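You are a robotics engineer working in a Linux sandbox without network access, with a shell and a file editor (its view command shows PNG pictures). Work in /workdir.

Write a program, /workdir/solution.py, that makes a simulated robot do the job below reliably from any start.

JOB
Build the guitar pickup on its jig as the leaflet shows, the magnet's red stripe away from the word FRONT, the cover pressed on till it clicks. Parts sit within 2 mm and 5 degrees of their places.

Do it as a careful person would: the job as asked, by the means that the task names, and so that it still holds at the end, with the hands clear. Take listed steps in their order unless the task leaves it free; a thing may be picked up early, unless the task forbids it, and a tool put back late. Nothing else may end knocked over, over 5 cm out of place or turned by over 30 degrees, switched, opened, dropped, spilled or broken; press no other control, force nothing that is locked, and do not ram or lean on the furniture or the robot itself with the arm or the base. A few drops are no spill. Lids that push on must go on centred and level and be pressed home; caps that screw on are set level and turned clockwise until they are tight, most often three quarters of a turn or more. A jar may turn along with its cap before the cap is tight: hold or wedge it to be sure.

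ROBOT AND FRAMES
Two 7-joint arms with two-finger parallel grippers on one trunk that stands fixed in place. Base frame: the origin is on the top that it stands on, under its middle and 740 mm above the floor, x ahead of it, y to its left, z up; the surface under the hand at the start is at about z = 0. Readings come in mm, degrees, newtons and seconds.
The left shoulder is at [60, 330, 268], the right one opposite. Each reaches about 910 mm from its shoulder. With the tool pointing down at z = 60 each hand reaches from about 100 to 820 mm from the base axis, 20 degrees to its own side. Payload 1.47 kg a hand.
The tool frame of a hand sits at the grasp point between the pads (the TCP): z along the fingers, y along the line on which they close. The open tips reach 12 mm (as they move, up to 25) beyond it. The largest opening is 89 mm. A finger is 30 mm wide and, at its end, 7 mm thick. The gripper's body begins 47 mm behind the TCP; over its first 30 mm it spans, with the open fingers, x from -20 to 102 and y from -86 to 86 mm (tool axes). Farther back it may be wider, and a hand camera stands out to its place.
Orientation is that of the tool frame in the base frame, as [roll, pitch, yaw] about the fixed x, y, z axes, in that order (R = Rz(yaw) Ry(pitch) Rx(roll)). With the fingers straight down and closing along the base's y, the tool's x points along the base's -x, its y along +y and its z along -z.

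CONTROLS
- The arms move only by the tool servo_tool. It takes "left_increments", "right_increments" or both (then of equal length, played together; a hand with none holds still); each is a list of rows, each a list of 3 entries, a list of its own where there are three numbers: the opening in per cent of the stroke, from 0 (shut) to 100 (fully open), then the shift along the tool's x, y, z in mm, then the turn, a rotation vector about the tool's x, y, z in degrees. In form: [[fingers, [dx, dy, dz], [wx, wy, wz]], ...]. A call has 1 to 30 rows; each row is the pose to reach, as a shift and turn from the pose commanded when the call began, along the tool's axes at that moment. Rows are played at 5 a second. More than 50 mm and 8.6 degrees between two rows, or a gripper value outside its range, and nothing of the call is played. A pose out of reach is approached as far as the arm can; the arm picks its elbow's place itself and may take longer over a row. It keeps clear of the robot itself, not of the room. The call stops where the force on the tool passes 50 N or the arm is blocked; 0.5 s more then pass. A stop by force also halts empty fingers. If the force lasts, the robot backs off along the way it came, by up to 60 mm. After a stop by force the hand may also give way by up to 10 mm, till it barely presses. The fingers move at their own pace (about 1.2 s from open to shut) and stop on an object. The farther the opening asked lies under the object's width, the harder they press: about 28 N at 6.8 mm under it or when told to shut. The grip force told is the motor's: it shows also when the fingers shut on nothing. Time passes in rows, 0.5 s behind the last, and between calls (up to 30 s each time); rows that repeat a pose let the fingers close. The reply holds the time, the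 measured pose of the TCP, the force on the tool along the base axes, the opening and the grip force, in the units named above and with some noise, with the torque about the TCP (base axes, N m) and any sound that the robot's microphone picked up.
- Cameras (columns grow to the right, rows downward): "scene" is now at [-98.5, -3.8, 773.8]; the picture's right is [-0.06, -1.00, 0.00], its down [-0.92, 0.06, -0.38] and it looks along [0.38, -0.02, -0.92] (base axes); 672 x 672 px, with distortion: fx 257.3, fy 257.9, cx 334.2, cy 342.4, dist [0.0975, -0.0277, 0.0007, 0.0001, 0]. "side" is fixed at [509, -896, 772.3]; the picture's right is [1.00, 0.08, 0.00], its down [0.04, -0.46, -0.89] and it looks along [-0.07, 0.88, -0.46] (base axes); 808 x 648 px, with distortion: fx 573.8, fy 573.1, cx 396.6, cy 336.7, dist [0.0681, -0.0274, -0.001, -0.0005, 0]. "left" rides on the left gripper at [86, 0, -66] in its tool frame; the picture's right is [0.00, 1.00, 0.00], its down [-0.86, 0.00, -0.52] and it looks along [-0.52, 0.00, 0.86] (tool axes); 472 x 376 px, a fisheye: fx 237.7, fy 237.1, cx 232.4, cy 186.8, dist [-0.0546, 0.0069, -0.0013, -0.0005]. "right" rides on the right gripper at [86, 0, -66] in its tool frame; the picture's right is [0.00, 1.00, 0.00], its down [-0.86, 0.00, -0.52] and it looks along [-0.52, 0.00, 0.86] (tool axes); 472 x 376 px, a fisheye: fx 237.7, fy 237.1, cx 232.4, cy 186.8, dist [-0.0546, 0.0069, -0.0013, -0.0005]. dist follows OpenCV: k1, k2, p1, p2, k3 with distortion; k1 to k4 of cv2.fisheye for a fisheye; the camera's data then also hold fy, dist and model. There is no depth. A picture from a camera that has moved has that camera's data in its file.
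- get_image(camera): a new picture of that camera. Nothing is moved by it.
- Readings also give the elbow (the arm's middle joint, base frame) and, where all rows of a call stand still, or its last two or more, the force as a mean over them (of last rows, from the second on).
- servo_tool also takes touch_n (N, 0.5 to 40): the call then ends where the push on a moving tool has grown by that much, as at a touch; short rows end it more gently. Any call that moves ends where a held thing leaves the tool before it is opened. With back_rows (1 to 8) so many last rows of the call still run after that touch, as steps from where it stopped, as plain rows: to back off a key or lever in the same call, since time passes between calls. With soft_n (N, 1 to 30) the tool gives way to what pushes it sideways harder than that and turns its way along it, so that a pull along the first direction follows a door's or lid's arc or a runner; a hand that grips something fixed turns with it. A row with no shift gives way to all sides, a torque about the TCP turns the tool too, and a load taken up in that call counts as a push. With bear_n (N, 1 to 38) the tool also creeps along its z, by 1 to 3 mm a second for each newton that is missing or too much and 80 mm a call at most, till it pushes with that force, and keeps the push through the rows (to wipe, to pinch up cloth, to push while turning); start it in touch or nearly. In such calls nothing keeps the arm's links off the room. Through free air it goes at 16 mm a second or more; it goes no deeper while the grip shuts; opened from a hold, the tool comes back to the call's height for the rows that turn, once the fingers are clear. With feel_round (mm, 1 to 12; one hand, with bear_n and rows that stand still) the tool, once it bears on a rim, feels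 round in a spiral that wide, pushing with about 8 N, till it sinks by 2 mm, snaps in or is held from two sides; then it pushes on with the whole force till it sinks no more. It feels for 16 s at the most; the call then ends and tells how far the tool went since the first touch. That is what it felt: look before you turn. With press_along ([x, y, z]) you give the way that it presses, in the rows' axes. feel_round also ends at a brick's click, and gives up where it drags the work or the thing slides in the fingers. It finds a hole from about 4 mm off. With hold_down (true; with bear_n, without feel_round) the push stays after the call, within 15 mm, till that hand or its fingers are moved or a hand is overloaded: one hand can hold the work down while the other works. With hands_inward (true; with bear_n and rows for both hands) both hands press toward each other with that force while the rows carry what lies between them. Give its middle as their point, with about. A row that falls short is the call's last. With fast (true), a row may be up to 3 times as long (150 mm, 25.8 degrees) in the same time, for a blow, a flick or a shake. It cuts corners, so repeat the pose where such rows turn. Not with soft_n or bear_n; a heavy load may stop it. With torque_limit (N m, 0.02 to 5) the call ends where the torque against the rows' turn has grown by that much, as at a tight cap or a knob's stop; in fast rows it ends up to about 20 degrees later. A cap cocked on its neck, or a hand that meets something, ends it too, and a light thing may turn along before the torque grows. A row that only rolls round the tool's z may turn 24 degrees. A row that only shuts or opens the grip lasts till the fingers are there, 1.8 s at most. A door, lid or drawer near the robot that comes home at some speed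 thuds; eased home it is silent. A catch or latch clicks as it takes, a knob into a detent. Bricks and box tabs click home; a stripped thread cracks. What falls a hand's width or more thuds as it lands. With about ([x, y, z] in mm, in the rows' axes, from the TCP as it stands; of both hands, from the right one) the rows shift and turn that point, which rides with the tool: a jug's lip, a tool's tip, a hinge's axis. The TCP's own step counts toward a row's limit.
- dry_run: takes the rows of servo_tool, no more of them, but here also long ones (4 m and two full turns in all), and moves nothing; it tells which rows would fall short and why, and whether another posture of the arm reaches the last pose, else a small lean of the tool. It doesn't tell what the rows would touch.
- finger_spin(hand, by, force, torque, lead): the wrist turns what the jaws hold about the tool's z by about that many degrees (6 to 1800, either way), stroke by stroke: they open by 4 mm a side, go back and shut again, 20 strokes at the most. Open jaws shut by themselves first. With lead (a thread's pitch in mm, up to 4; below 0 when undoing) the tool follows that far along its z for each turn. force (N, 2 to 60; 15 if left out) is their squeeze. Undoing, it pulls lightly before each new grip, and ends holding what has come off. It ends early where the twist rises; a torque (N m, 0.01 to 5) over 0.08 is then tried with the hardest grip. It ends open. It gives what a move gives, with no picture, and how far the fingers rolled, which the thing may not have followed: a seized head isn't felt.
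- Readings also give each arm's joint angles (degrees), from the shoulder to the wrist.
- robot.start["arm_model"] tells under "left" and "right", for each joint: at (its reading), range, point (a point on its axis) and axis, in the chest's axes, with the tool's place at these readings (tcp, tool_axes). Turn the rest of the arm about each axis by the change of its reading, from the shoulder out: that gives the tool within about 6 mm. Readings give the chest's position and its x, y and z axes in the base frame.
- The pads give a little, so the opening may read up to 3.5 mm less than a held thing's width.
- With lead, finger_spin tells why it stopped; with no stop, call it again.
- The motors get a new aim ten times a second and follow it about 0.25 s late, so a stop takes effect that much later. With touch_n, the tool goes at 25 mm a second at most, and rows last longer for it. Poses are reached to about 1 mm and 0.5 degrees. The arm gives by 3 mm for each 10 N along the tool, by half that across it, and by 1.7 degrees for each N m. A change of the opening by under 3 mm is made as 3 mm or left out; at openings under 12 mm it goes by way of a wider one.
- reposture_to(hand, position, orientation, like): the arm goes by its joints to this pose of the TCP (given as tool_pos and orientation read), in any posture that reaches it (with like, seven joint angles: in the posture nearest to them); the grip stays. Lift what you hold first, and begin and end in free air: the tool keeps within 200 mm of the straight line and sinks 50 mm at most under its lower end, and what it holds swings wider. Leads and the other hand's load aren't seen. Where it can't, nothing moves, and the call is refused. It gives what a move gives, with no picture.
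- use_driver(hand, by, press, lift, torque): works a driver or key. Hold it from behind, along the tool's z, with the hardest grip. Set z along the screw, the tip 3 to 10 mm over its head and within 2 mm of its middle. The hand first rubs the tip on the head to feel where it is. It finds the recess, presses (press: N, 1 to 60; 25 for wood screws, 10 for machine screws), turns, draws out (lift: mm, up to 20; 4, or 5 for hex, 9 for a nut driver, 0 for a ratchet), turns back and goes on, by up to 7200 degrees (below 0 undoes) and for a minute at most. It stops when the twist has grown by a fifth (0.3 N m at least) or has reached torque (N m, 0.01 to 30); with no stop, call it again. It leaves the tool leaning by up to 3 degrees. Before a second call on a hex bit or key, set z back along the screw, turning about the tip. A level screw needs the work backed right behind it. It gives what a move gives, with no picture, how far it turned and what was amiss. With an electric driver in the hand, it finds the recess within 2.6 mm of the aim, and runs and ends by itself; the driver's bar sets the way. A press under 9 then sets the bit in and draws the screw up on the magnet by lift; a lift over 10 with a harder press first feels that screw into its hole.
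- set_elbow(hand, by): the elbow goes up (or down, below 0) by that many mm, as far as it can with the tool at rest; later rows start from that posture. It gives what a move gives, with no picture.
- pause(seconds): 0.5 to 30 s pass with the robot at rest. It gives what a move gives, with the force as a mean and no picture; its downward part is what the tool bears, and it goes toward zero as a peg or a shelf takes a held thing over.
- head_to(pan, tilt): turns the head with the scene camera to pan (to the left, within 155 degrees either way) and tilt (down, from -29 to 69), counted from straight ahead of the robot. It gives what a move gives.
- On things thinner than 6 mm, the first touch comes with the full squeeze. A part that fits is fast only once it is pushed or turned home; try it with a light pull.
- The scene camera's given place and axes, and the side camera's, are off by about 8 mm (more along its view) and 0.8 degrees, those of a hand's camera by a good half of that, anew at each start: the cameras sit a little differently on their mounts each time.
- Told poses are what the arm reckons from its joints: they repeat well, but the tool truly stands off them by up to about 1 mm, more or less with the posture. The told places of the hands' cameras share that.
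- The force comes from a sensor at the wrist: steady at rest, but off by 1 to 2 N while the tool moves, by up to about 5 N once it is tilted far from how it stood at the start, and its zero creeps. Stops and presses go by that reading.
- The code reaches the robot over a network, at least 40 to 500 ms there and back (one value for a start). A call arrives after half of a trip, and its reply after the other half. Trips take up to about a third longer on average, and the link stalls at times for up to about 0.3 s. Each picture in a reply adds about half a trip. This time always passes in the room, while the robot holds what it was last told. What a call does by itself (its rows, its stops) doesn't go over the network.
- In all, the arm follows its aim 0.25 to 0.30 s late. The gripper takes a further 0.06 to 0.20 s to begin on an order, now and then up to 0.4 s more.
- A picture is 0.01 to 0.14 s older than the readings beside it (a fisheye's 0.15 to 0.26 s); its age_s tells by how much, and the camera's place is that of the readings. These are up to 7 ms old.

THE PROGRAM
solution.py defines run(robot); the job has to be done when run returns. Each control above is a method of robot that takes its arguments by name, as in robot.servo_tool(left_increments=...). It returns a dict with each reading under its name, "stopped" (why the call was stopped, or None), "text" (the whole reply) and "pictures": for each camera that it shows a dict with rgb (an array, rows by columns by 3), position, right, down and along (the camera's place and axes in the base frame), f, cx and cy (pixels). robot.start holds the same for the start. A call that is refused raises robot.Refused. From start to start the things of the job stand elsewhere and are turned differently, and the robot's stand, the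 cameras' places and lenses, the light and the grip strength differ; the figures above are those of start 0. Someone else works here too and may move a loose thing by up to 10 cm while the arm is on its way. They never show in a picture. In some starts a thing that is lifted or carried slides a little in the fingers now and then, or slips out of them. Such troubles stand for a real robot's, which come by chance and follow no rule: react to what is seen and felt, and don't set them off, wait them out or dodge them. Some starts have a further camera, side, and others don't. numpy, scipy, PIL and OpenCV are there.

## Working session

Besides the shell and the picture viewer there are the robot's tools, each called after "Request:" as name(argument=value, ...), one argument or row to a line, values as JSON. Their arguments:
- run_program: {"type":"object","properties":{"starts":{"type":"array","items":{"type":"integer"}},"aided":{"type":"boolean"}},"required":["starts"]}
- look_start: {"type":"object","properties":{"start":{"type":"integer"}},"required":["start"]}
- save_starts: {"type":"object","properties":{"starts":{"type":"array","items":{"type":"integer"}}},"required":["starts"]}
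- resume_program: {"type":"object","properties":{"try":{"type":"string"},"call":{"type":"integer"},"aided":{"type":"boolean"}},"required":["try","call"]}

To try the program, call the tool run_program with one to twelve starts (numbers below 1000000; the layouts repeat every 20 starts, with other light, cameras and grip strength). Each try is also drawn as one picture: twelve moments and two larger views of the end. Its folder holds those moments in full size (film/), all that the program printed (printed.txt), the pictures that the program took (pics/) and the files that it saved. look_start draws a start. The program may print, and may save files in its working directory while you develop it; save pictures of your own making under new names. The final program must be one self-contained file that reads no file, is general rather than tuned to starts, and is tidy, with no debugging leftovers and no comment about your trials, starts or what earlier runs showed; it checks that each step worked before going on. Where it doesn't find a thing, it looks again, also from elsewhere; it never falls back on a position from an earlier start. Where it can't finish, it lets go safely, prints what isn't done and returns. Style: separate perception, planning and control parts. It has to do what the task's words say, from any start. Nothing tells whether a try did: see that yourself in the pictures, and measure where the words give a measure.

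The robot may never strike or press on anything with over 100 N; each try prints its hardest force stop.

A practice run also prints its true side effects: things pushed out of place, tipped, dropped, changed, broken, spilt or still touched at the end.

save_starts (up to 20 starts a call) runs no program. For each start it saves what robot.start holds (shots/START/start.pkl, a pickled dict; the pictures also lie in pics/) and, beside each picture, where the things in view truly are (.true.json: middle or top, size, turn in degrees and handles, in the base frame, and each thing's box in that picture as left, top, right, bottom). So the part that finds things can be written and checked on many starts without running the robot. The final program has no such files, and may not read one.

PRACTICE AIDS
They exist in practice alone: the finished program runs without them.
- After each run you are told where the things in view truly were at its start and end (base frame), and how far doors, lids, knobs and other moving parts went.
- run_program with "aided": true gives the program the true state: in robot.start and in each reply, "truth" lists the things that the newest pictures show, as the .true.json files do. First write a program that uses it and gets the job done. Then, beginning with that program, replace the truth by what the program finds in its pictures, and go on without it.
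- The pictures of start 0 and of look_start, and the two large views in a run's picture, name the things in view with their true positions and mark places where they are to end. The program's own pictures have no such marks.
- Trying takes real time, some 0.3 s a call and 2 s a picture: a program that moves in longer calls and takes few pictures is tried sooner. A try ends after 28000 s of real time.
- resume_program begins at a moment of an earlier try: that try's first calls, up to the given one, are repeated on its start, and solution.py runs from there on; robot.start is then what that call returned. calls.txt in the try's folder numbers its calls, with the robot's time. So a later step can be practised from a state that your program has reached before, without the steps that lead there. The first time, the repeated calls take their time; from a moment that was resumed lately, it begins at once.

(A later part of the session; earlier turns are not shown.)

```bash
cd /workdir/dev && cat p3b_search.py
```

```text
LEVEL = (3, 3, 0.01, 0.01, 0.01, 3)


def find_jig(views):
    """The jig is the blue block whose edges fit best; its FRONT is the long side with the white letters."""
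    x, y = np.arange(60.0, 520, 2), np.arange(-330.0, 330, 2)
    best, found = 0.45, None
    for view in views:
        tones, seen = view.ground(view.tones, level_grid(x, y, BOARD_TOP + JIG_BODY))
        blue = (seen & (tones[..., 1] < -0.35) & (tones[..., 2] < -0.15)).astype(np.uint8)
        for contour in cv2.findContours(blue, cv2.RETR_EXTERNAL, cv2.CHAIN_APPROX_NONE)[0]:
            (column, row), (across, along), angle = cv2.minAreaRect(contour)
            if 50 < max(across, along) < 85 and 30 < min(across, along) < 60:
                pose = twist(x[0] + 2 * row, y[0] + 2 * column, BOARD_TOP, rz=90 * (across > along) - angle)
                pose = refine(JIG, pose, [view], [10, 10, 0.01, 0.01, 0.01, 8], (8, 6, 4, 3, 2, 2))
                if agreement(JIG, pose, view) > best:
                    best = agreement(JIG, pose, view)
                    found = max(pose, pose @ twist(rz=180), key=lambda turned: lettering(view, turned))
    return found


def lettering(view, jig):
    band = np.array([(x, y, JIG_BODY - 1) for x in range(-30, 31, 2) for y in range(-35, -20, 2)])
    return view.sample(view.project(apply(jig, band)))[..., 0].mean()


def board_grey(view, jig):
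    """The colour that the grey board around the jig has in this camera."""
    x, y = jig[0, 3] + np.arange(-80, 80, 4.0), jig[1, 3] + np.arange(-170, 170, 4.0)
    image, seen = view.ground(view.image, level_grid(x, y, BOARD_TOP), [(JIG, jig)])
    return np.median(image[seen], 0)


def find_board(views, jig):
    start = twist(*jig[:2, 3], jig[2, 3] - BOARD_TOP, rz=heading(jig))
    return refine(BOARD, start, views, [30, 30, 0.01, 0.01, 0.01, 5], (12, 8, 5, 3, 2), [(JIG, jig)])


def find_leaflet(views, board):
    """The leaflet's shape and pose, from the line where paper follows wood; or None."""
    x, y = np.arange(board[0, 3] + 118, 640, 3), np.arange(-450.0, 450, 3)
    foot = []
    for view in views:
        tones, seen = view.ground(view.tones, level_grid(x, y, 0))
        paper = (seen & (tones[..., 1] < 0.17) & (tones[..., 0] > -0.8)).astype(np.uint8)
        paper = cv2.morphologyEx(paper, cv2.MORPH_OPEN, np.ones((3, 15), np.uint8))
        foot += [(x[row], y[column]) for column, row in enumerate(paper.argmax(0)) if row > 1 and seen[row - 2, column]]
    if len(foot) < 40:
        return None
    foot = np.array(foot)
    lines = [(slope, offset) for slope in np.arange(-0.5, 0.5, 0.01) for offset in np.arange(x[0] - 80, x[-1], 2)]
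    on_line = max((abs(foot[:, 0] - slope * foot[:, 1] - offset) < 3 for slope, offset in lines), key=np.sum)
    slope, offset = np.polyfit(foot[on_line, 1], foot[on_line, 0], 1)
    right, left = np.percentile(foot[on_line, 1], [0.5, 99.5])
    middle = (right + left) / 2
    pose = twist(slope * middle + offset, middle, rz=-90 - math.degrees(math.atan(slope)))
    return leaflet_shape(left - right), pose @ twist(rx=-LEAFLET_SLOPE)


def likeness(view, shape, pose, poses, blur, others):
    """How well edges and colours of the picture fit each of the poses, which all lie near the given one."""
    in_camera = inv(view.camera) @ poses
    showing = view.outline(shape, pose, others)[0]
    if len(showing) < 12:
        return np.zeros(len(poses))
    index = showing[::len(showing) // 130 + 1]
    pixels = view.pixels(apply(in_camera, shape.points[index]))
    x, y = np.moveaxis(view.pixels(apply(in_camera, shape.points[index] + 0.1 * shape.tangents[index])) - pixels, 2, 0)
    ridge = view.sample(pixels, view.ridges[blur])
    fit = ((y * y - x * x) * ridge[..., 0] - 2 * x * y * ridge[..., 1]) / (x * x + y * y + 1e-9)
    edges = (fit.mean(1) - (0.17, 0.12, 0.08)[blur]) * 2.5 * len(showing) / len(shape.points)
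    return edges + 0.5 * colouring(view, shape, pose, poses, others)


def colouring(view, shape, pose, poses, others=()):
    """How well the shape's colours show where each of the poses would put them."""
    eye, found = apply(inv(pose), view.camera[:3, 3]), [np.zeros((len(poses), 1))]
    for colour, patch in shape.patches.items():
        points, faces = patch[:, 0], patch[:, 1]
        shown = ((eye - points) * faces).sum(1) > 0.3 * norm(eye - points, axis=1)
        shown &= ~shape.hides(points, eye) & view.sees(apply(pose, points), others)
        if shown.any():
            found.append(view.sample(view.project(apply(poses, points[shown])), view.tints[colour]))
    return np.hstack(found).mean(1)


def floor_under(points, supports):
    """The height, under each point, of the table and the (shape, pose) pairs that lie on it."""
    floor = np.zeros(points.shape[:-1])
    for support, pose in supports:
        local = apply(inv(pose), points)
        for low, high in support.boxes:
            over = ((local[..., :2] > low[:2] + 1.2) & (local[..., :2] < high[:2] - 1.2)).all(-1)
            floor = np.maximum(floor, over * (pose[2, 3] + high[2]))
    return floor


def hover(shape, poses, supports):
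    """How high the shape floats over its supports in each pose."""
    points = apply(poses, shape.surface)
    return (points[..., 2] - floor_under(points, supports)).min(1)


def ends_show(shape, pose, views, others):
    """The share of the edge points at the shape's worse end that lie on edges in the views."""
    found = [view.edges(shape, pose, 2.5, others) for view in views]
    along = np.concatenate([shape.points[edges.index, 0] for edges in found]) / shape.bounds[1, 0]
    hits = np.concatenate([(abs(edges.offset) < 1.2) * edges.weight for edges in found])
    return min((hits[end * along > 0.95].sum() + 2) / ((end * along > 0.95).sum() + 4) for end in SIGNS)


def first(entry):
    return entry[0]


def flips(shape, pose):
    """The four poses in which a shape fills the same box."""
    centre = twist(*shape.middle)
    return [pose @ centre @ twist(rx=face) @ twist(rz=yaw) @ inv(centre) for face in (0, 180) for yaw in (0, 180)]


class Search:
    """Looks in some views for the pose of a shape that rests on the supports, among other things that may hide it."""

    COARSE = ((1, 2), (1, 2), (0.7, 2))
    FINE = ((0.5, 1), (0.35, 1), (0.25, 1), (0.15, 1))

    def __init__(self, shape, views, supports, others):
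        self.shape, self.views, self.supports, self.others = shape, views, supports, others
        self.centre, self.random = twist(*shape.middle), np.random.default_rng(0)

    def best(self, pose, poses, blur):
        """The best of some poses near the given one, with its merit; low and resting poses are the likelier ones."""
        height = hover(self.shape, poses, self.supports)
        poses[:, 2, 3] -= np.minimum(height + 0.5, 0)
        merit = np.mean([likeness(view, self.shape, pose, poses, blur, self.others) for view in self.views], 0)
        merit -= 0.002 * (poses @ self.centre)[:, 2, 3] + 0.02 * np.clip(height - 1.5, 0, 4)
        return merit.max(), poses[merit.argmax()]

    def polish(self, pose, spread):
        pose = refine(self.shape, pose, self.views, spread, (2, 2, 1.5), self.others)
        return self.best(pose, pose[None].copy(), 0)

    def climb(self, pose, stages=COARSE + FINE):
        for size, blur in stages:
            steps = self.random.normal(size=(160, 6)) * size * [2, 2, 3, 10, 4, 5]
            steps *= self.random.random(steps.shape) < 0.6
            steps[0] = 0
            turns = np.tile(np.eye(4), (len(steps), 1, 1))
            turns[:, :3, :3] = Rotation.from_rotvec(steps[:, 3:], degrees=True).as_matrix()
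            poses = pose @ self.centre @ turns @ inv(self.centre)
            poses[:, :3, 3] += steps[:, :3]
            pose = self.best(pose, poses, blur)[1]
        return self.polish(pose, [2, 2, 2, 5, 5, 5])

    def around(self, point, radius):
        """The best pose, on any of the long faces, with its middle near the point; and its merit."""
        steps = np.linspace(-radius, radius, 11)
        shifts, starts = np.array([twist(x, y) for x in steps for y in steps]), []
        for face in (0, 90, 180, 270):
            tried = []
            for yaw in range(0, 180, 12):
                poses = shifts @ twist(*point[:2], rz=yaw) @ twist(rx=face) @ inv(self.centre)
                poses[:, 2, 3] -= hover(self.shape, poses, self.supports)
                tried.append(self.best(poses[len(poses) // 2].copy(), poses, 2))
            starts += [pose for _, pose in sorted(tried, key=first, reverse=True)[:1 if face else 3]]
        best = max(map(self.climb, starts), key=first)[1]
        return max(map(self.climb, flips(self.shape, best)), key=first)

    def flat(self, pose):
        """The pose laid level on its nearest face, and down on its support if that is near; and whether it is."""
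        level = twist(*(pose @ self.centre)[:3, 3], rz=heading(pose))
        flat = level @ twist(rx=90 * round(roll(pose) / 90)) @ inv(self.centre)
        height = hover(self.shape, flat[None], self.supports)[0]
        down = abs(height) < 2.5
        return twist(z=-height * down) @ flat, down

    def settle(self, pose):
        """The best of the poses that differ from this one by a little roll; a level one is preferred."""
        starts = [pose @ self.centre @ twist(rx=turn) @ inv(self.centre) for turn in (-16, 0, 16)]
        merit, pose = max((self.climb(start, self.FINE) for start in (*starts, self.flat(pose)[0])), key=first)
        flat, down = self.flat(pose)
        flat_merit, flat = self.polish(flat, [2, 2, 0.01 if down else 2, 0.01, 0.01, 3])
        level = gap(pose, flat)[1] < 10 and flat_merit > merit - (0.16 if down else 0.08)
        return (flat_merit, flat) if level else (merit, pose)


def poles_up(pose, views):
    """A bobbin's pose, turned over if it is the other flange that has the poles."""
    turned, vote = pose @ twist(z=BOBBIN_TOP, rx=180), 0.0
    poles = np.array([(x, 0, BOBBIN_TOP) for x in (-14.4, -4.8, 4.8, 14.4)])
    ring = np.c_[circle(1, 0, 0), np.zeros(8)]
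    for view, (sign, guess) in itertools.product(views, ((1, pose), (-1, turned))):
        if view.facing(guess) > 0.3 and view.sees(apply(guess, poles)).all():
            rings = [apply(guess, poles)[:, None] + radius * ring @ guess[:3, :3].T for radius in (1.2, 4.4)]
            on, beside = (view.sample(view.project(points), view.shades) for points in rings)
            contrast = np.median(np.sqrt(((on - np.median(beside, 1, keepdims=True)) ** 2).mean((1, 2))))
            vote += sign * view.facing(guess) * (min(contrast, 0.15) - 0.075)
    return pose if vote >= 0 else turned


def stripe_contrast(pose, views):
    """How much redder the top of a magnet at this pose shows on the stripe's half than on the other."""
    stripe, contrasts = MAGNET.shape.patches["red"][:, 0], []
    for view in views:
        if view.facing(pose) > 0.3:
            red, plain = (view.sample(view.project(apply(pose, stripe * [1, side, 1])), view.tones) for side in (1, -1))
            contrasts.append((red - plain)[..., 1].mean())
    return np.mean(contrasts) if contrasts else 0.0


def stripe_shows(pose, views):
    return stripe_contrast(pose, views) > 0.5


def stripe_up(pose, views):
    """A magnet's pose, turned so that it has its stripe where the views show one, or else where they cannot."""
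    poses = flips(MAGNET.shape, pose)
    striped = max(poses, key=lambda flip: stripe_contrast(flip, views))
    hidden = min(poses, key=lambda flip: max(view.facing(flip) for view in views))
    return striped if stripe_contrast(striped, views) > 0.17 else hidden


def evidence(shape, views, grid, others):
    """How much something in the shape's colours stands out at each point of a grid."""
    total, cover = 0.0, 0.7
    for view in views:
        image, seen = view.ground(view.image, grid, others)
        backdrop = cv2.medianBlur(np.clip(image, 0, 255).astype(np.uint8), 25).astype(float)
        odd = np.clip(norm(image - backdrop, axis=2) / (0.15 * norm(backdrop, axis=2) + 8) - 1, 0, 1)
        tints = np.dstack([view.sample(view.project(grid), view.tints[colour]) for colour in shape.patches])
        total, cover = total + np.maximum(tints, 0) * (odd * seen)[..., None], cover + seen
    return (np.atleast_3d(cv2.GaussianBlur(total / cover[..., None], None, 6)) + 0.002).prod(2)


class Scene:
    """What is known of where the things are."""

    def __init__(self):
        self.jig = self.board = None
        self.room, self.loose, self.fitted = [], {}, {}
        self.refuted = {part: [] for part in PARTS}

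    def pose(self, part):
        return self.jig @ self.fitted[part] if part in self.fitted else self.loose[part]

    def middle(self, part):
        return apply(self.pose(part), part.shape.middle)

    def seat(self, part):
        return self.jig @ part.seat if part is BASEPLATE else self.pose(BASEPLATE) @ part.seat

    def things(self, but=None):
        parts = [part for part in (*self.fitted, *self.loose) if part is not but]
        return [(JIG, self.jig), *self.room, *((part.shape, self.pose(part)) for part in parts)]

    def supports(self, but=None):
        fitted = [(part.shape, self.pose(part)) for part in self.fitted if part is not but]
        return [(BOARD, self.board), (JIG, self.jig), *fitted]

    def search(self, part, views):
        return Search(part.shape, views, self.supports(part), self.things(part))

    def shows(self, part, pose, view):
        return agreement(part.shape, pose, view, self.things(part))

    def move_jig(self, pose):
        """Takes a new measure of the jig; the board is one piece with it."""
        self.jig, self.board = pose, pose @ inv(self.jig) @ self.board

    def sight_room(self, views):
        self.board = find_board(views, self.jig)
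        leaflet = find_leaflet(views, self.board)
        self.room = [leaflet] if leaflet else self.room

    def spots(self, part, views, near):
        """The places at which the part may lie, the likeliest first."""
        grid = level_grid(np.arange(40.0, 560, 3), np.arange(-360.0, 360, 3), 0)
        grid[..., 2] = floor_under(grid, self.supports(part)) + 6
        chance = evidence(part.shape, views, grid, self.things())
        if near is not None:
            chance *= 0.05 + np.exp(-(norm((grid - near)[..., :2], axis=2) / 110) ** 2)
        for place in self.refuted[part]:
            chance[norm((grid - place)[..., :2], axis=2) < 25] *= 0.3
        for _ in range(5):
            spot = grid.reshape(-1, 3)[chance.argmax()]
            chance[norm((grid - spot)[..., :2], axis=2) < 35] = -1
            yield spot

    def credible(self, part, pose, views):
        """Whether it is the part that shows at this pose, and not a shadow or the side of another part."""
        middle, others = apply(pose, part.shape.middle), self.things(part)
        if any(other.shape.holds(apply(inv(at), middle), 1) for other, at in self.loose.items() if other is not part):
            return False
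        if part is MAGNET:
            if ends_show(part.shape, pose, views, others) < (0.42 if stripe_shows(pose, views) else 0.58):
                return False
        return max(colouring(view, part.shape, pose, pose[None], others) for view in views) > 0.14

    def seek(self, part, views, near=None):
        """Looks for a loose part all over the views, and tells whether it was found."""
        self.loose.pop(part, None)
        best = 0.25
        for spot in list(self.spots(part, views, near)):
            patch = spot + np.c_[rectangle(30, 30), np.zeros(4)]
            nearest = sorted(views, key=lambda view: norm(view.camera[:3, 3] - spot) / (0.05 + view.sees(patch).mean()))
            merit, pose = self.search(part, nearest[:3]).around(spot, 20)
            if merit > best and self.credible(part, pose, nearest[:3]):
                best, self.loose[part] = merit, pose
            if best > 0.42:
                break
        return part in self.loose

    def measure(self, part, views):
        """Measures a loose part in close views, and tells whether it lies about where it was expected."""
        search = self.search(part, views)
        pose = max(search.around(self.middle(part), 12), search.climb(self.loose[part]), key=first)[1]
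        if part in (MAGNET, BLACK, CREAM):
            pose = (stripe_up if part is MAGNET else poles_up)(pose, views)
        merit, pose = search.settle(pose)
        edges = [self.shows(part, pose, view) for view in views]
        if merit < 0.28 or np.mean(edges) < 0.56 or min(edges) < 0.3 or not self.credible(part, pose, views):
            self.refuted[part].append(self.middle(part))
            return False
        self.loose[part] = pose
        return True

    def confirm(self, part, view):
        """Corrects a loose part's place on its support from one more view, and tells whether it is still there."""
        if len(view.outline(part.shape, self.loose[part], self.things(part))[0]) < 25:
            return True
        pose = refine(part.shape, self.loose[part], [view], LEVEL, (5, 4, 3, 2, 1.5), self.things(part), twist())
        if self.shows(part, pose, view) < 0.4 or gap(pose, self.loose[part])[0] > 4:
            return False
        self.loose[part] = pose
        return True

    def sight_jig(self, views, others=()):
        self.move_jig(refine(JIG, self.jig, views, LEVEL, (4, 3, 2, 1.5), [*self.things()[1:], *others]))

    def missing(self, view):
        """The loose parts that ought to show in the view but do not."""
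        gone = []
        for part, pose in self.loose.items():
            box = apply(pose, corners(part.shape.bounds))
            if view.sees(box, self.things(part)).all() and norm(view.camera[:3, 3] - pose[:3, 3]) < 300:
                nearby = refine(part.shape, pose, [view], [2, 2, 0.5, 2, 2, 3], (3, 2, 2), self.things(part))
                if likeness(view, part.shape, nearby, nearby[None], 0, self.things(part))[0] < 0.15:
                    gone.append(part)
        return gone

    def on_jig(self, part):
        return part in self.loose and norm((self.middle(part) - self.jig[:3, 3])[:2]) < 70

    def gone(self, part, views):
        """Whether a fitted part ought to show in some close views but does not."""
        shape, pose, others = part.shape, self.pose(part), self.things(part)
        if all(len(view.outline(shape, pose, others)[0]) <= 0.6 * len(view.outline(shape, pose)[0]) for view in views):
            return False
        pose = refine(shape, pose, views, [1, 1, 1, 3, 1, 1], (2, 2, 1.5), others)
        return max(self.shows(part, pose, view) for view in views) < 0.58

    def audit(self, views):
        """Counts a fitted part that is gone as loose again, and those after it too; tells whether all was in place."""
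        lost = list(itertools.dropwhile(lambda part: not self.gone(part, views), self.fitted))
        for part in lost:
            self.loosen(part)
        return not lost

    def loosen(self, part):
        self.loose[part] = self.pose(part)
        self.fitted.pop(part, None)

    def near_seat(self, part):
        gaps = [gap(self.loose[part], self.seat(part) @ twist(rz=turn)) for turn in part.turns]
        return any(shift < 5 and turn < 12 for shift, turn in gaps)

    def offset(self, part, views):
        """How a part lies off its seat (shift and turn) in close views, or None if it does not show there."""
        self.loosen(part)
        self.sight_jig(views, [(part.shape, self.seat(part))])
        seat, others = self.seat(part), self.things(part)
        pose = refine(part.shape, seat, views, [2, 2, 2, 3, 3, 3], (4, 3, 2, 2, 1.5), others)
        tints = np.mean([colouring(view, part.shape, pose, pose[None], others) for view in views])
        edges = np.mean([self.shows(part, pose, view) for view in views])
        if edges < 0.55 or tints < 0.08 or part is MAGNET and not stripe_shows(pose, views):
            return None
        return untwist(inv(seat) @ pose)

    def note_fitted(self, part, views):
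        pose = refine(part.shape, self.seat(part), views, LEVEL, (3, 2, 2, 1.5), self.things(part))
        self.fitted[part] = inv(self.jig) @ pose
        del self.loose[part]


class Load:
    """A part between the fingers, and its pose in the tool frame as the hand's camera follows it."""

    SIDEWAYS = (2, 1, 0.01, 0.2, 0.5, 3)
    ANY_WAY = (1, 1, 2, 1, 2, 3)

    def __init__(self, part, pose, view):
        self.part, self.pose = part, inv(view.tool) @ pose
        self.pose = self.fit(view, self.SIDEWAYS, (4, 3, 2, 1.5))[1]
        self.unbound = self.fit(view, self.ANY_WAY, (2, 2, 1.5))[1]

    def fit(self, view, spread, reaches, start=None):
        start = view.tool @ (self.pose if start is None else start)
        pose = refine(self.part.shape, start, [view], spread, reaches, axes=view.tool)
        return agreement(self.part.shape, pose, view), inv(view.tool) @ pose

    def follow(self, view):
        """Notes how the part has slid since the last view; tells whether it was recognised."""
        edges, pose = self.fit(view, self.SIDEWAYS, (3, 2, 1.5))
        shift, turn = gap(pose, self.pose)
        if edges > 0.45 and shift < 0.6 and turn < 1.2:
            return True
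        starts = [twist(x, 0, z) @ self.unbound @ twist(0, 0, 0, *self.pose[1, :3] * pitch)
                  for x, z, pitch in itertools.product((-3, 0, 3), (0, 3, 6), (-8, 0, 8))]
        fits = [self.fit(view, self.ANY_WAY, (4, 3, 2, 2, 1.5), start) for start in starts]
        edges, unbound = max(fits, key=lambda fit: fit[0] - 0.015 * self.oddness(fit[1]))
        self.pose, self.unbound = unbound @ inv(self.unbound) @ self.pose, unbound
        return edges > 0.45

    def oddness(self, pose):
        """How unlikely a slide to this pose is: small ones, and those out of the fingers, are the likelier."""
        ahead, _, out = apply(pose, self.part.shape.middle) - apply(self.unbound, self.part.shape.middle)
        return abs(ahead) + max(-out, 0.4 * out) + 0.4 * gap(pose, self.unbound)[1]

    @property
    def box(self):
        points = apply(self.pose, corners(self.part.shape.bounds))
        return np.array([[points.min(0), points.max(0)]])
```

```bash
cd /workdir/dev && cat p4_planning.py
```

```text
# ======================================================================================== planning

AWKWARD = 500.0
NO_PROGRESS = 1500.0
ROOMY, TIGHT = 0.8, -0.8


class Obstacles:
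    """The things of a scene as boxes that a hand has to keep clear of, each with its own margin."""

    STANDING = slice(2, None)

    def __init__(self, scene, but=None):
        bodies = [(twist(), TABLE, 0), (scene.board, BOARD.boxes, 0), (twist(), MAST, 8), (scene.jig, JIG.boxes, 0.3)]
        bodies += [(pose, shape.boxes, 0) for shape, pose in scene.room]
        for part in (*scene.fitted, *scene.loose):
            if part is not but:
                boxes = part.shape.boxes if part is BASEPLATE and scene.on_jig(but) else part.shape.bounds[None]
                bodies.append((scene.pose(part), boxes, 0.3))
        entries = [(inv(pose @ twist(*(low + high) / 2)), (high - low) / 2, margin)
                   for pose, boxes, margin in bodies for low, high in boxes]
        self.into, self.half, self.margin = map(np.array, zip(*entries))

    def clearances(self, poses, boxes):
        """How far the boxes that ride on each pose stay outside each obstacle's margin (separating axes)."""
        relative = self.into @ np.asarray(poses)[:, None]
        turn, shift = relative[..., :3, :3], relative[..., None, :3, 3]
        moving = turn.swapaxes(-1, -2)
        fixed = np.broadcast_to(np.eye(3), turn.shape)
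        axes = np.concatenate([fixed, moving, *(np.cross(unit, moving) for unit in np.eye(3))], -2)
        length = norm(axes, axis=-1, keepdims=True)
        axes = np.where(length > 1e-4, axes / np.maximum(length, 1e-4), UP).swapaxes(-1, -2)
        apart = abs((boxes.mean(1) @ moving + shift) @ axes)
        apart -= (boxes[:, 1] - boxes[:, 0]) / 2 @ abs(moving @ axes) + self.half[:, None] @ abs(axes)
        return apart.max(-1).min(-1) - self.margin

    def clearance(self, poses, boxes, among=slice(None)):
        return self.clearances(poses, boxes)[:, among].min()


class Arm:
    """Describes tool poses by position, lean and yaw, with the yaw counted the way the wrist can turn."""

    TURN_LIMIT = 160.0

    def __init__(self, shoulder):
        self.shoulder = np.array(shoulder[:2], float)

    def azimuth(self, position):
        return math.degrees(math.atan2(*(position[:2] - self.shoulder)[::-1]))

    def coordinates(self, pose):
        axis = pose[:3, 2]
        lean = np.array([axis[1], -axis[0]]) / np.sinc(math.acos(np.clip(-axis[2], -1, 1)) / math.pi)
        yaw = heading(twist(0, 0, 0, *-np.degrees(lean)) @ pose)
        azimuth = self.azimuth(pose[:3, 3])
        return np.r_[pose[:3, 3], np.degrees(lean), azimuth + wrap(yaw - azimuth)]

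    @staticmethod
    def pose(coordinates):
        return twist(*coordinates[:5]) @ pointing_down(0, 0, 0, coordinates[5])

    def turn(self, pose):
        return self.coordinates(pose)[5] - self.azimuth(pose[:3, 3])

    def strain(self, pose):
        """How hard a pose is for the arm, by its nearness to the wrist's stops, the stands and a stretched wrist."""
        wrist, lean, turn = pose[:2, 3] - 200 * pose[:2, 2], 180 - tilt(pose), abs(self.turn(pose))
        own, other = norm(wrist - self.shoulder), norm(wrist - self.shoulder * [1, -1])
        if min(own, other) < 150 or own > 760 or lean > 62 or turn > self.TURN_LIMIT:
            return math.inf
        outward = pose[:2, 3] - self.shoulder
        pointing_out = math.degrees(math.atan2(pose[:2, 2] @ outward / norm(outward), -pose[2, 2]))
        awkward = own < 185 or turn > 148 or pointing_out > 0.04 * norm(outward) - 5
        cramped = max(0, 280 - own) + max(0, 230 - other) + max(0, turn - 115) + lean
        return 0.5 * cramped + 0.2 * max(0, own - 560) + AWKWARD * awkward

    def between(self, start, end, step, swing):
        """Poses from start (left out) to end, both given as coordinates, at most step and swing apart."""
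        change = end - start
        count = math.ceil(max(norm(change[:3]) / step, (norm(change[3:5]) + abs(change[5])) / swing, 1))
        return [self.pose(start + change * k / count) for k in range(1, count + 1)]

    def detours(self, start, end, height, hub):
        """Ways at a height that turn the tool as they go, first, last, over the hub, or via an easy pose there."""
        here, there = (np.r_[source[:2], height, source[3:]] for source in (start, end))
        over = [np.r_[hub[:2], height, source[3:]] for source in (start, end)]
        easy = np.r_[hub[:2], max(height, 150), 0, 0, self.azimuth(hub)]
        for middle in ([], [np.r_[here[:3], end[3:]]], [np.r_[there[:3], start[3:]]], over, [easy]):
            yield [start, here, *middle, there, end]

    def routes(self, start, end, boxes, obstacles, hub, margin):
        """Clear ways from one pose to another, as lists of coordinates: the straight one and the lowest detours."""
        needed = np.minimum(margin, obstacles.clearances([start, end], boxes).min(0) - 0.5)
        start, end, offered = self.coordinates(start), self.coordinates(end), set()

        def clear(way):
            legs = (self.between(*leg, 8, 5) for leg in zip(way, way[1:]))
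            return all((obstacles.clearances(poses, boxes) >= needed).all() for poses in legs)

        if clear([start, end]):
            yield [start, end]
        for rise in (0, 8, 16, 24, 35, 50, 80, 130):
            for kind, way in enumerate(self.detours(start, end, max(start[2], end[2]) + rise, hub)):
                turns = [abs(stop[5] - self.azimuth(stop)) for stop in way]
                if kind not in offered and max(turns) <= max(self.TURN_LIMIT, turns[0]) and clear(way):
                    offered.add(kind)
                    yield way


@dataclass(order=True)
class Option:
    """Something a hand could do: the poses that it would pass, with its fingers this far open at the first."""
    cost: float
    poses: list = field(compare=False)
    opening: float = field(compare=False)
    move: "Move" = field(compare=False, default=None)

    def resembles(self, other, ends=(0, -1)):
        return all((abs(self.poses[end] - other.poses[end]) < (0.1, 0.1, 0.1, 18)).all() for end in ends)


# Where a point lies for a look at it: how far towards the camera's side of the TCP, and how far below.
CLOSE = ((-10, 55), (-10, 80), (60, 70), (-70, 85), (60, 110), (-110, 110))
WIDE = ((0, 175), (70, 185), (-70, 175))


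def outlooks(arm, here, point, stances, obstacles, taken):
    """Poses from which the camera sees a point from another side than in the views taken."""
    boxes, options = np.vstack([hand_boxes(opening) for opening in (20, 55, FULL_OPENING)]), []
    for (rank, (ahead, below)), turn in itertools.product(enumerate(stances), range(-135, 136, 15)):
        pose = pointing_down(*point[:2], point[2] + below, arm.azimuth(point) + turn) @ twist(-ahead)
        ray = apply(pose, CAMERA) - point
        apart = min([angle_between(ray, view.camera[:3, 3] - point) for view in taken] + [45])
        cost = arm.strain(pose) + 15 * rank + 4 * (45 - apart) + 0.1 * abs(arm.turn(pose) - arm.turn(here))
        if cost < AWKWARD and apart > 15 and obstacles.clearance([pose], boxes) > 5:
            options.append(Option(cost, [pose], FULL_OPENING))
    return options


def touches(arm, spot, opening):
    """Ways to set the finger tips down on a spot, with the pads along its x axis."""
    poses = [spot @ pointing_down(0, 0, tip_reach(opening), yaw) for yaw in (0, 180)]
    options = [Option(arm.strain(pose), [twist(z=15) @ pose, pose], opening) for pose in poses]
    return [option for option in options if option.cost < AWKWARD]


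@dataclass
class Move:
    """Takes a part with the tool at a pose in the part's frame, and puts it at the target."""
    part: Part
    tool: np.ndarray
    width: float
    opening: float
    target: np.ndarray = None
    fits: bool = False

    def approach(self, pose):
        """The tool's pose with its tips just clear of the part that lies at the given pose."""
        nearest = apply(inv(self.tool), corners(self.part.shape.bounds))[:, 2].min()
        return pose @ self.tool @ twist(z=nearest - tip_reach(self.opening) - 10)

    def snags(self):
        """Whether the fingers would meet another bit of the part before they come to the pinch."""
        x, y, z = apply(inv(self.tool), self.part.shape.points).T
        return ((abs(x) < 15.5) & (abs(y) > self.width / 2 + 1.5) & (z < tip_reach(self.width) + 0.5)).any()

    def room(self, pose, obstacles):
        """The hand's clearance on its way in to the part at this pose, and while it closes."""
        way = [pose @ self.tool @ twist(z=-back) for back in (0, 12, 25, 40)]
        closed = obstacles.clearance(way[:1], hand_boxes(self.width))
        return closed if closed < TIGHT else min(closed, obstacles.clearance(way, hand_boxes(self.opening)))

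    def can_lay(self, obstacles):
        target = twist(z=1) @ self.target
        free = obstacles.clearance([target], self.part.shape.bounds[None], Obstacles.STANDING) > 0.4
        return free and self.room(target, obstacles) > ROOMY

    def option(self, cost, pose):
        grasp, place, lift = pose @ self.tool, self.target @ self.tool, twist(z=30)
        return Option(cost, [self.approach(pose), grasp, lift @ grasp, lift @ place, place], self.opening, self)


def grasps(arm, part, pose, grips, leans, obstacles):
    """The moves, as yet without a target, with which the arm can take a part, and their costs."""
    for (rank, grip), flip, lean in itertools.product(enumerate(grips), (0, 180), leans):
        central = pose @ grip.tool(flip, 0, 0, lean)
        if abs(central[2, 1]) > 0.7 or arm.strain(central) == math.inf:
            continue
        for (shallow, depth), shift in itertools.product(enumerate(grip.depths), grip.shifts):
            for play in (8, 5):
                move = Move(part, grip.tool(flip, depth, shift, lean), grip.width, min(grip.width + play, FULL_OPENING))
                room = TIGHT if move.snags() else move.room(pose, obstacles)
                if room > (ROOMY if play > 5 else TIGHT):
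                    cost = 15 * min(rank, 2) + abs(grip.place) + abs(shift) + 6 * shallow + 3 * (8 - play)
                    cost += 8 * max(0, 2 - room) + AWKWARD * (room < ROOMY)
                    yield cost + arm.strain(pose @ move.tool), move
                    break


def fittings(arm, scene, part):
    """Moves that take a part straight to its seat."""
    pose, options = scene.loose[part], []
    for cost, move in grasps(arm, part, pose, part.fitting_grips, [0], Obstacles(scene, part)):
        for turn in part.turns:
            target = scene.seat(part) @ twist(rz=turn)
            over_black = part is CREAM and (inv(scene.jig) @ target @ move.tool)[1, 3] < PIN_Y
            if not over_black:
                fitting = replace(move, target=target, fits=True)
                options.append(fitting.option(cost + arm.strain(target @ move.tool), pose))
    return [option for option in options if option.cost < AWKWARD]


def effort(arm, scene, part):
    return min((option.cost for option in fittings(arm, scene, part)), default=AWKWARD)


def free_places(scene, part, obstacles):
    """Level poses on the board with room for a part, and their costs.

    A magnet that lies upside down is best put on its rest: only there can the fingers lean enough to turn it over.
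    """
    radius, spots = norm(part.shape.bounds[1, :2]), []
    box = np.array([[(-radius, -radius, 0), (radius, radius, 5)]])
    for x, y in itertools.product(np.linspace(-1, 1, 17) * (200 - radius), np.linspace(-1, 1, 8) * (100 - radius)):
        spot = scene.board @ twist(x, y, BOARD_TOP)
        room, way = obstacles.clearance([spot], box, Obstacles.STANDING), norm(spot[:2, 3] - scene.middle(part)[:2])
        if room > -6 and way > 25:
            spots.append((0.1 * way + 3 * max(0, 20 - room) + 0.5 * max(0, 190 - spot[0, 3]), spot))
    places = [(cost + 0.2 * abs(wrap(2 * yaw)), spot @ twist(rz=yaw))
              for cost, spot in sorted(spots, key=first)[:6] for yaw in range(0, 360, 30)]
    if part is MAGNET and tilt(scene.loose[part]) > 125:
        places += [(-80, scene.board @ MAGNET_REST @ twist(rz=yaw)) for yaw in (0, 180)]
    return places


def next_rolls(shape, pose):
    """The rolls at which a part may be let go to end up a face nearer to upright, and their costs."""
    _, width, height = np.ptp(shape.bounds, axis=0)
    topple, side = math.degrees(math.atan2(height, width)), math.copysign(1, roll(pose))
    if abs(roll(pose)) < 50:
        return [(0, 0)]
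    if abs(roll(pose)) < 125:
        return [(0, 0), (15, 15 * side), (30, 25 * side), (45, 40 * side), (NO_PROGRESS, 90 * side)]
    sideways = ((0, 90), (30, 90 + 0.63 * topple), (150, 90 + 0.85 * topple))
    return [(cost, sign * turn) for cost, turn in sideways for sign in SIGNS] + [(NO_PROGRESS, 180)]


def edge_grips(shape, pose):
    """Grips with level jaws on the outermost edges of a part that lies rolled between two of its faces."""
    if abs(wrap(4 * roll(pose)) / 4) < 3:
        return []
    points = apply(twist(rx=roll(pose)), shape.points)
    right, left = points[points[:, 1].argmin()], points[points[:, 1].argmax()]
    sense = twist(rx=-roll(pose)) @ twist(0, (right[1] + left[1]) / 2, min(right[2], left[2]))
    places = shape.bounds[1, 0] * np.array([0, -0.35, 0.35, -0.65, 0.65, -0.9, 0.9])
    return Grip(sense, left[1] - right[1], 0, (2, 0.7, -1)).at(*places)


def layings(arm, scene, part):
    """Moves that lay a part down on a free spot, as nearly upright as one grip can turn it."""
    pose, obstacles, options = scene.loose[part], Obstacles(scene, part), []
    grips = part.fitting_grips + part.other_grips + edge_grips(part.shape, pose)
    taken = sorted(grasps(arm, part, pose, grips, range(-180, 180, 10), obstacles), key=first)
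    places = free_places(scene, part, obstacles)
    for roll_cost, new_roll in [*next_rolls(part.shape, pose), (NO_PROGRESS, roll(pose))]:
        lying, kinds = twist(rx=new_roll) @ twist(*-part.shape.middle), set()
        lying[2, 3] -= apply(lying, part.shape.points)[:, 2].min()
        for cost, move in taken:
            tool = lying @ move.tool
            lowest = apply(tool, corners(hand_boxes(move.opening)))[:, 2].min()
            high_enough = [entry for entry in places if entry[1][2, 3] + lowest > BOARD_TOP]
            kind = (move.width, len(high_enough), round(tool[0, 3] / 25), *tool[:3, :3].round(2).flat)
            if tilt(tool) < 118 or abs(tool[2, 1]) > 0.1 or kind in kinds:
                continue
            kinds.add(kind)
            ends = sorted(((extra + arm.strain(place @ tool), replace(move, target=place @ lying))
                           for extra, place in high_enough), key=first)
            clear = (entry for entry in ends if entry[0] < math.inf and entry[1].can_lay(obstacles))
            options += [laying.option(roll_cost + cost + extra, pose) for extra, laying in itertools.islice(clear, 5)]
    return [option for option in options if option.cost < math.inf]


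def next_aim(misses):
    """The likeliest offset (along the tool's x and y) of a part's guides, given the offsets at which it missed them."""
    steps = np.arange(-3, 3.1, 0.25)
    offsets = np.stack(np.meshgrid(steps, steps, indexing="ij"), -1)
    belief = np.exp(-0.5 * ((offsets / (1.0, 0.55)) ** 2).sum(2))
    for miss in misses:
        belief *= 1 - 0.97 * np.exp(-(norm(offsets - miss, axis=2) / 0.9) ** 4)
    return offsets.reshape(-1, 2)[cv2.GaussianBlur(belief, None, 2).argmax()]
```

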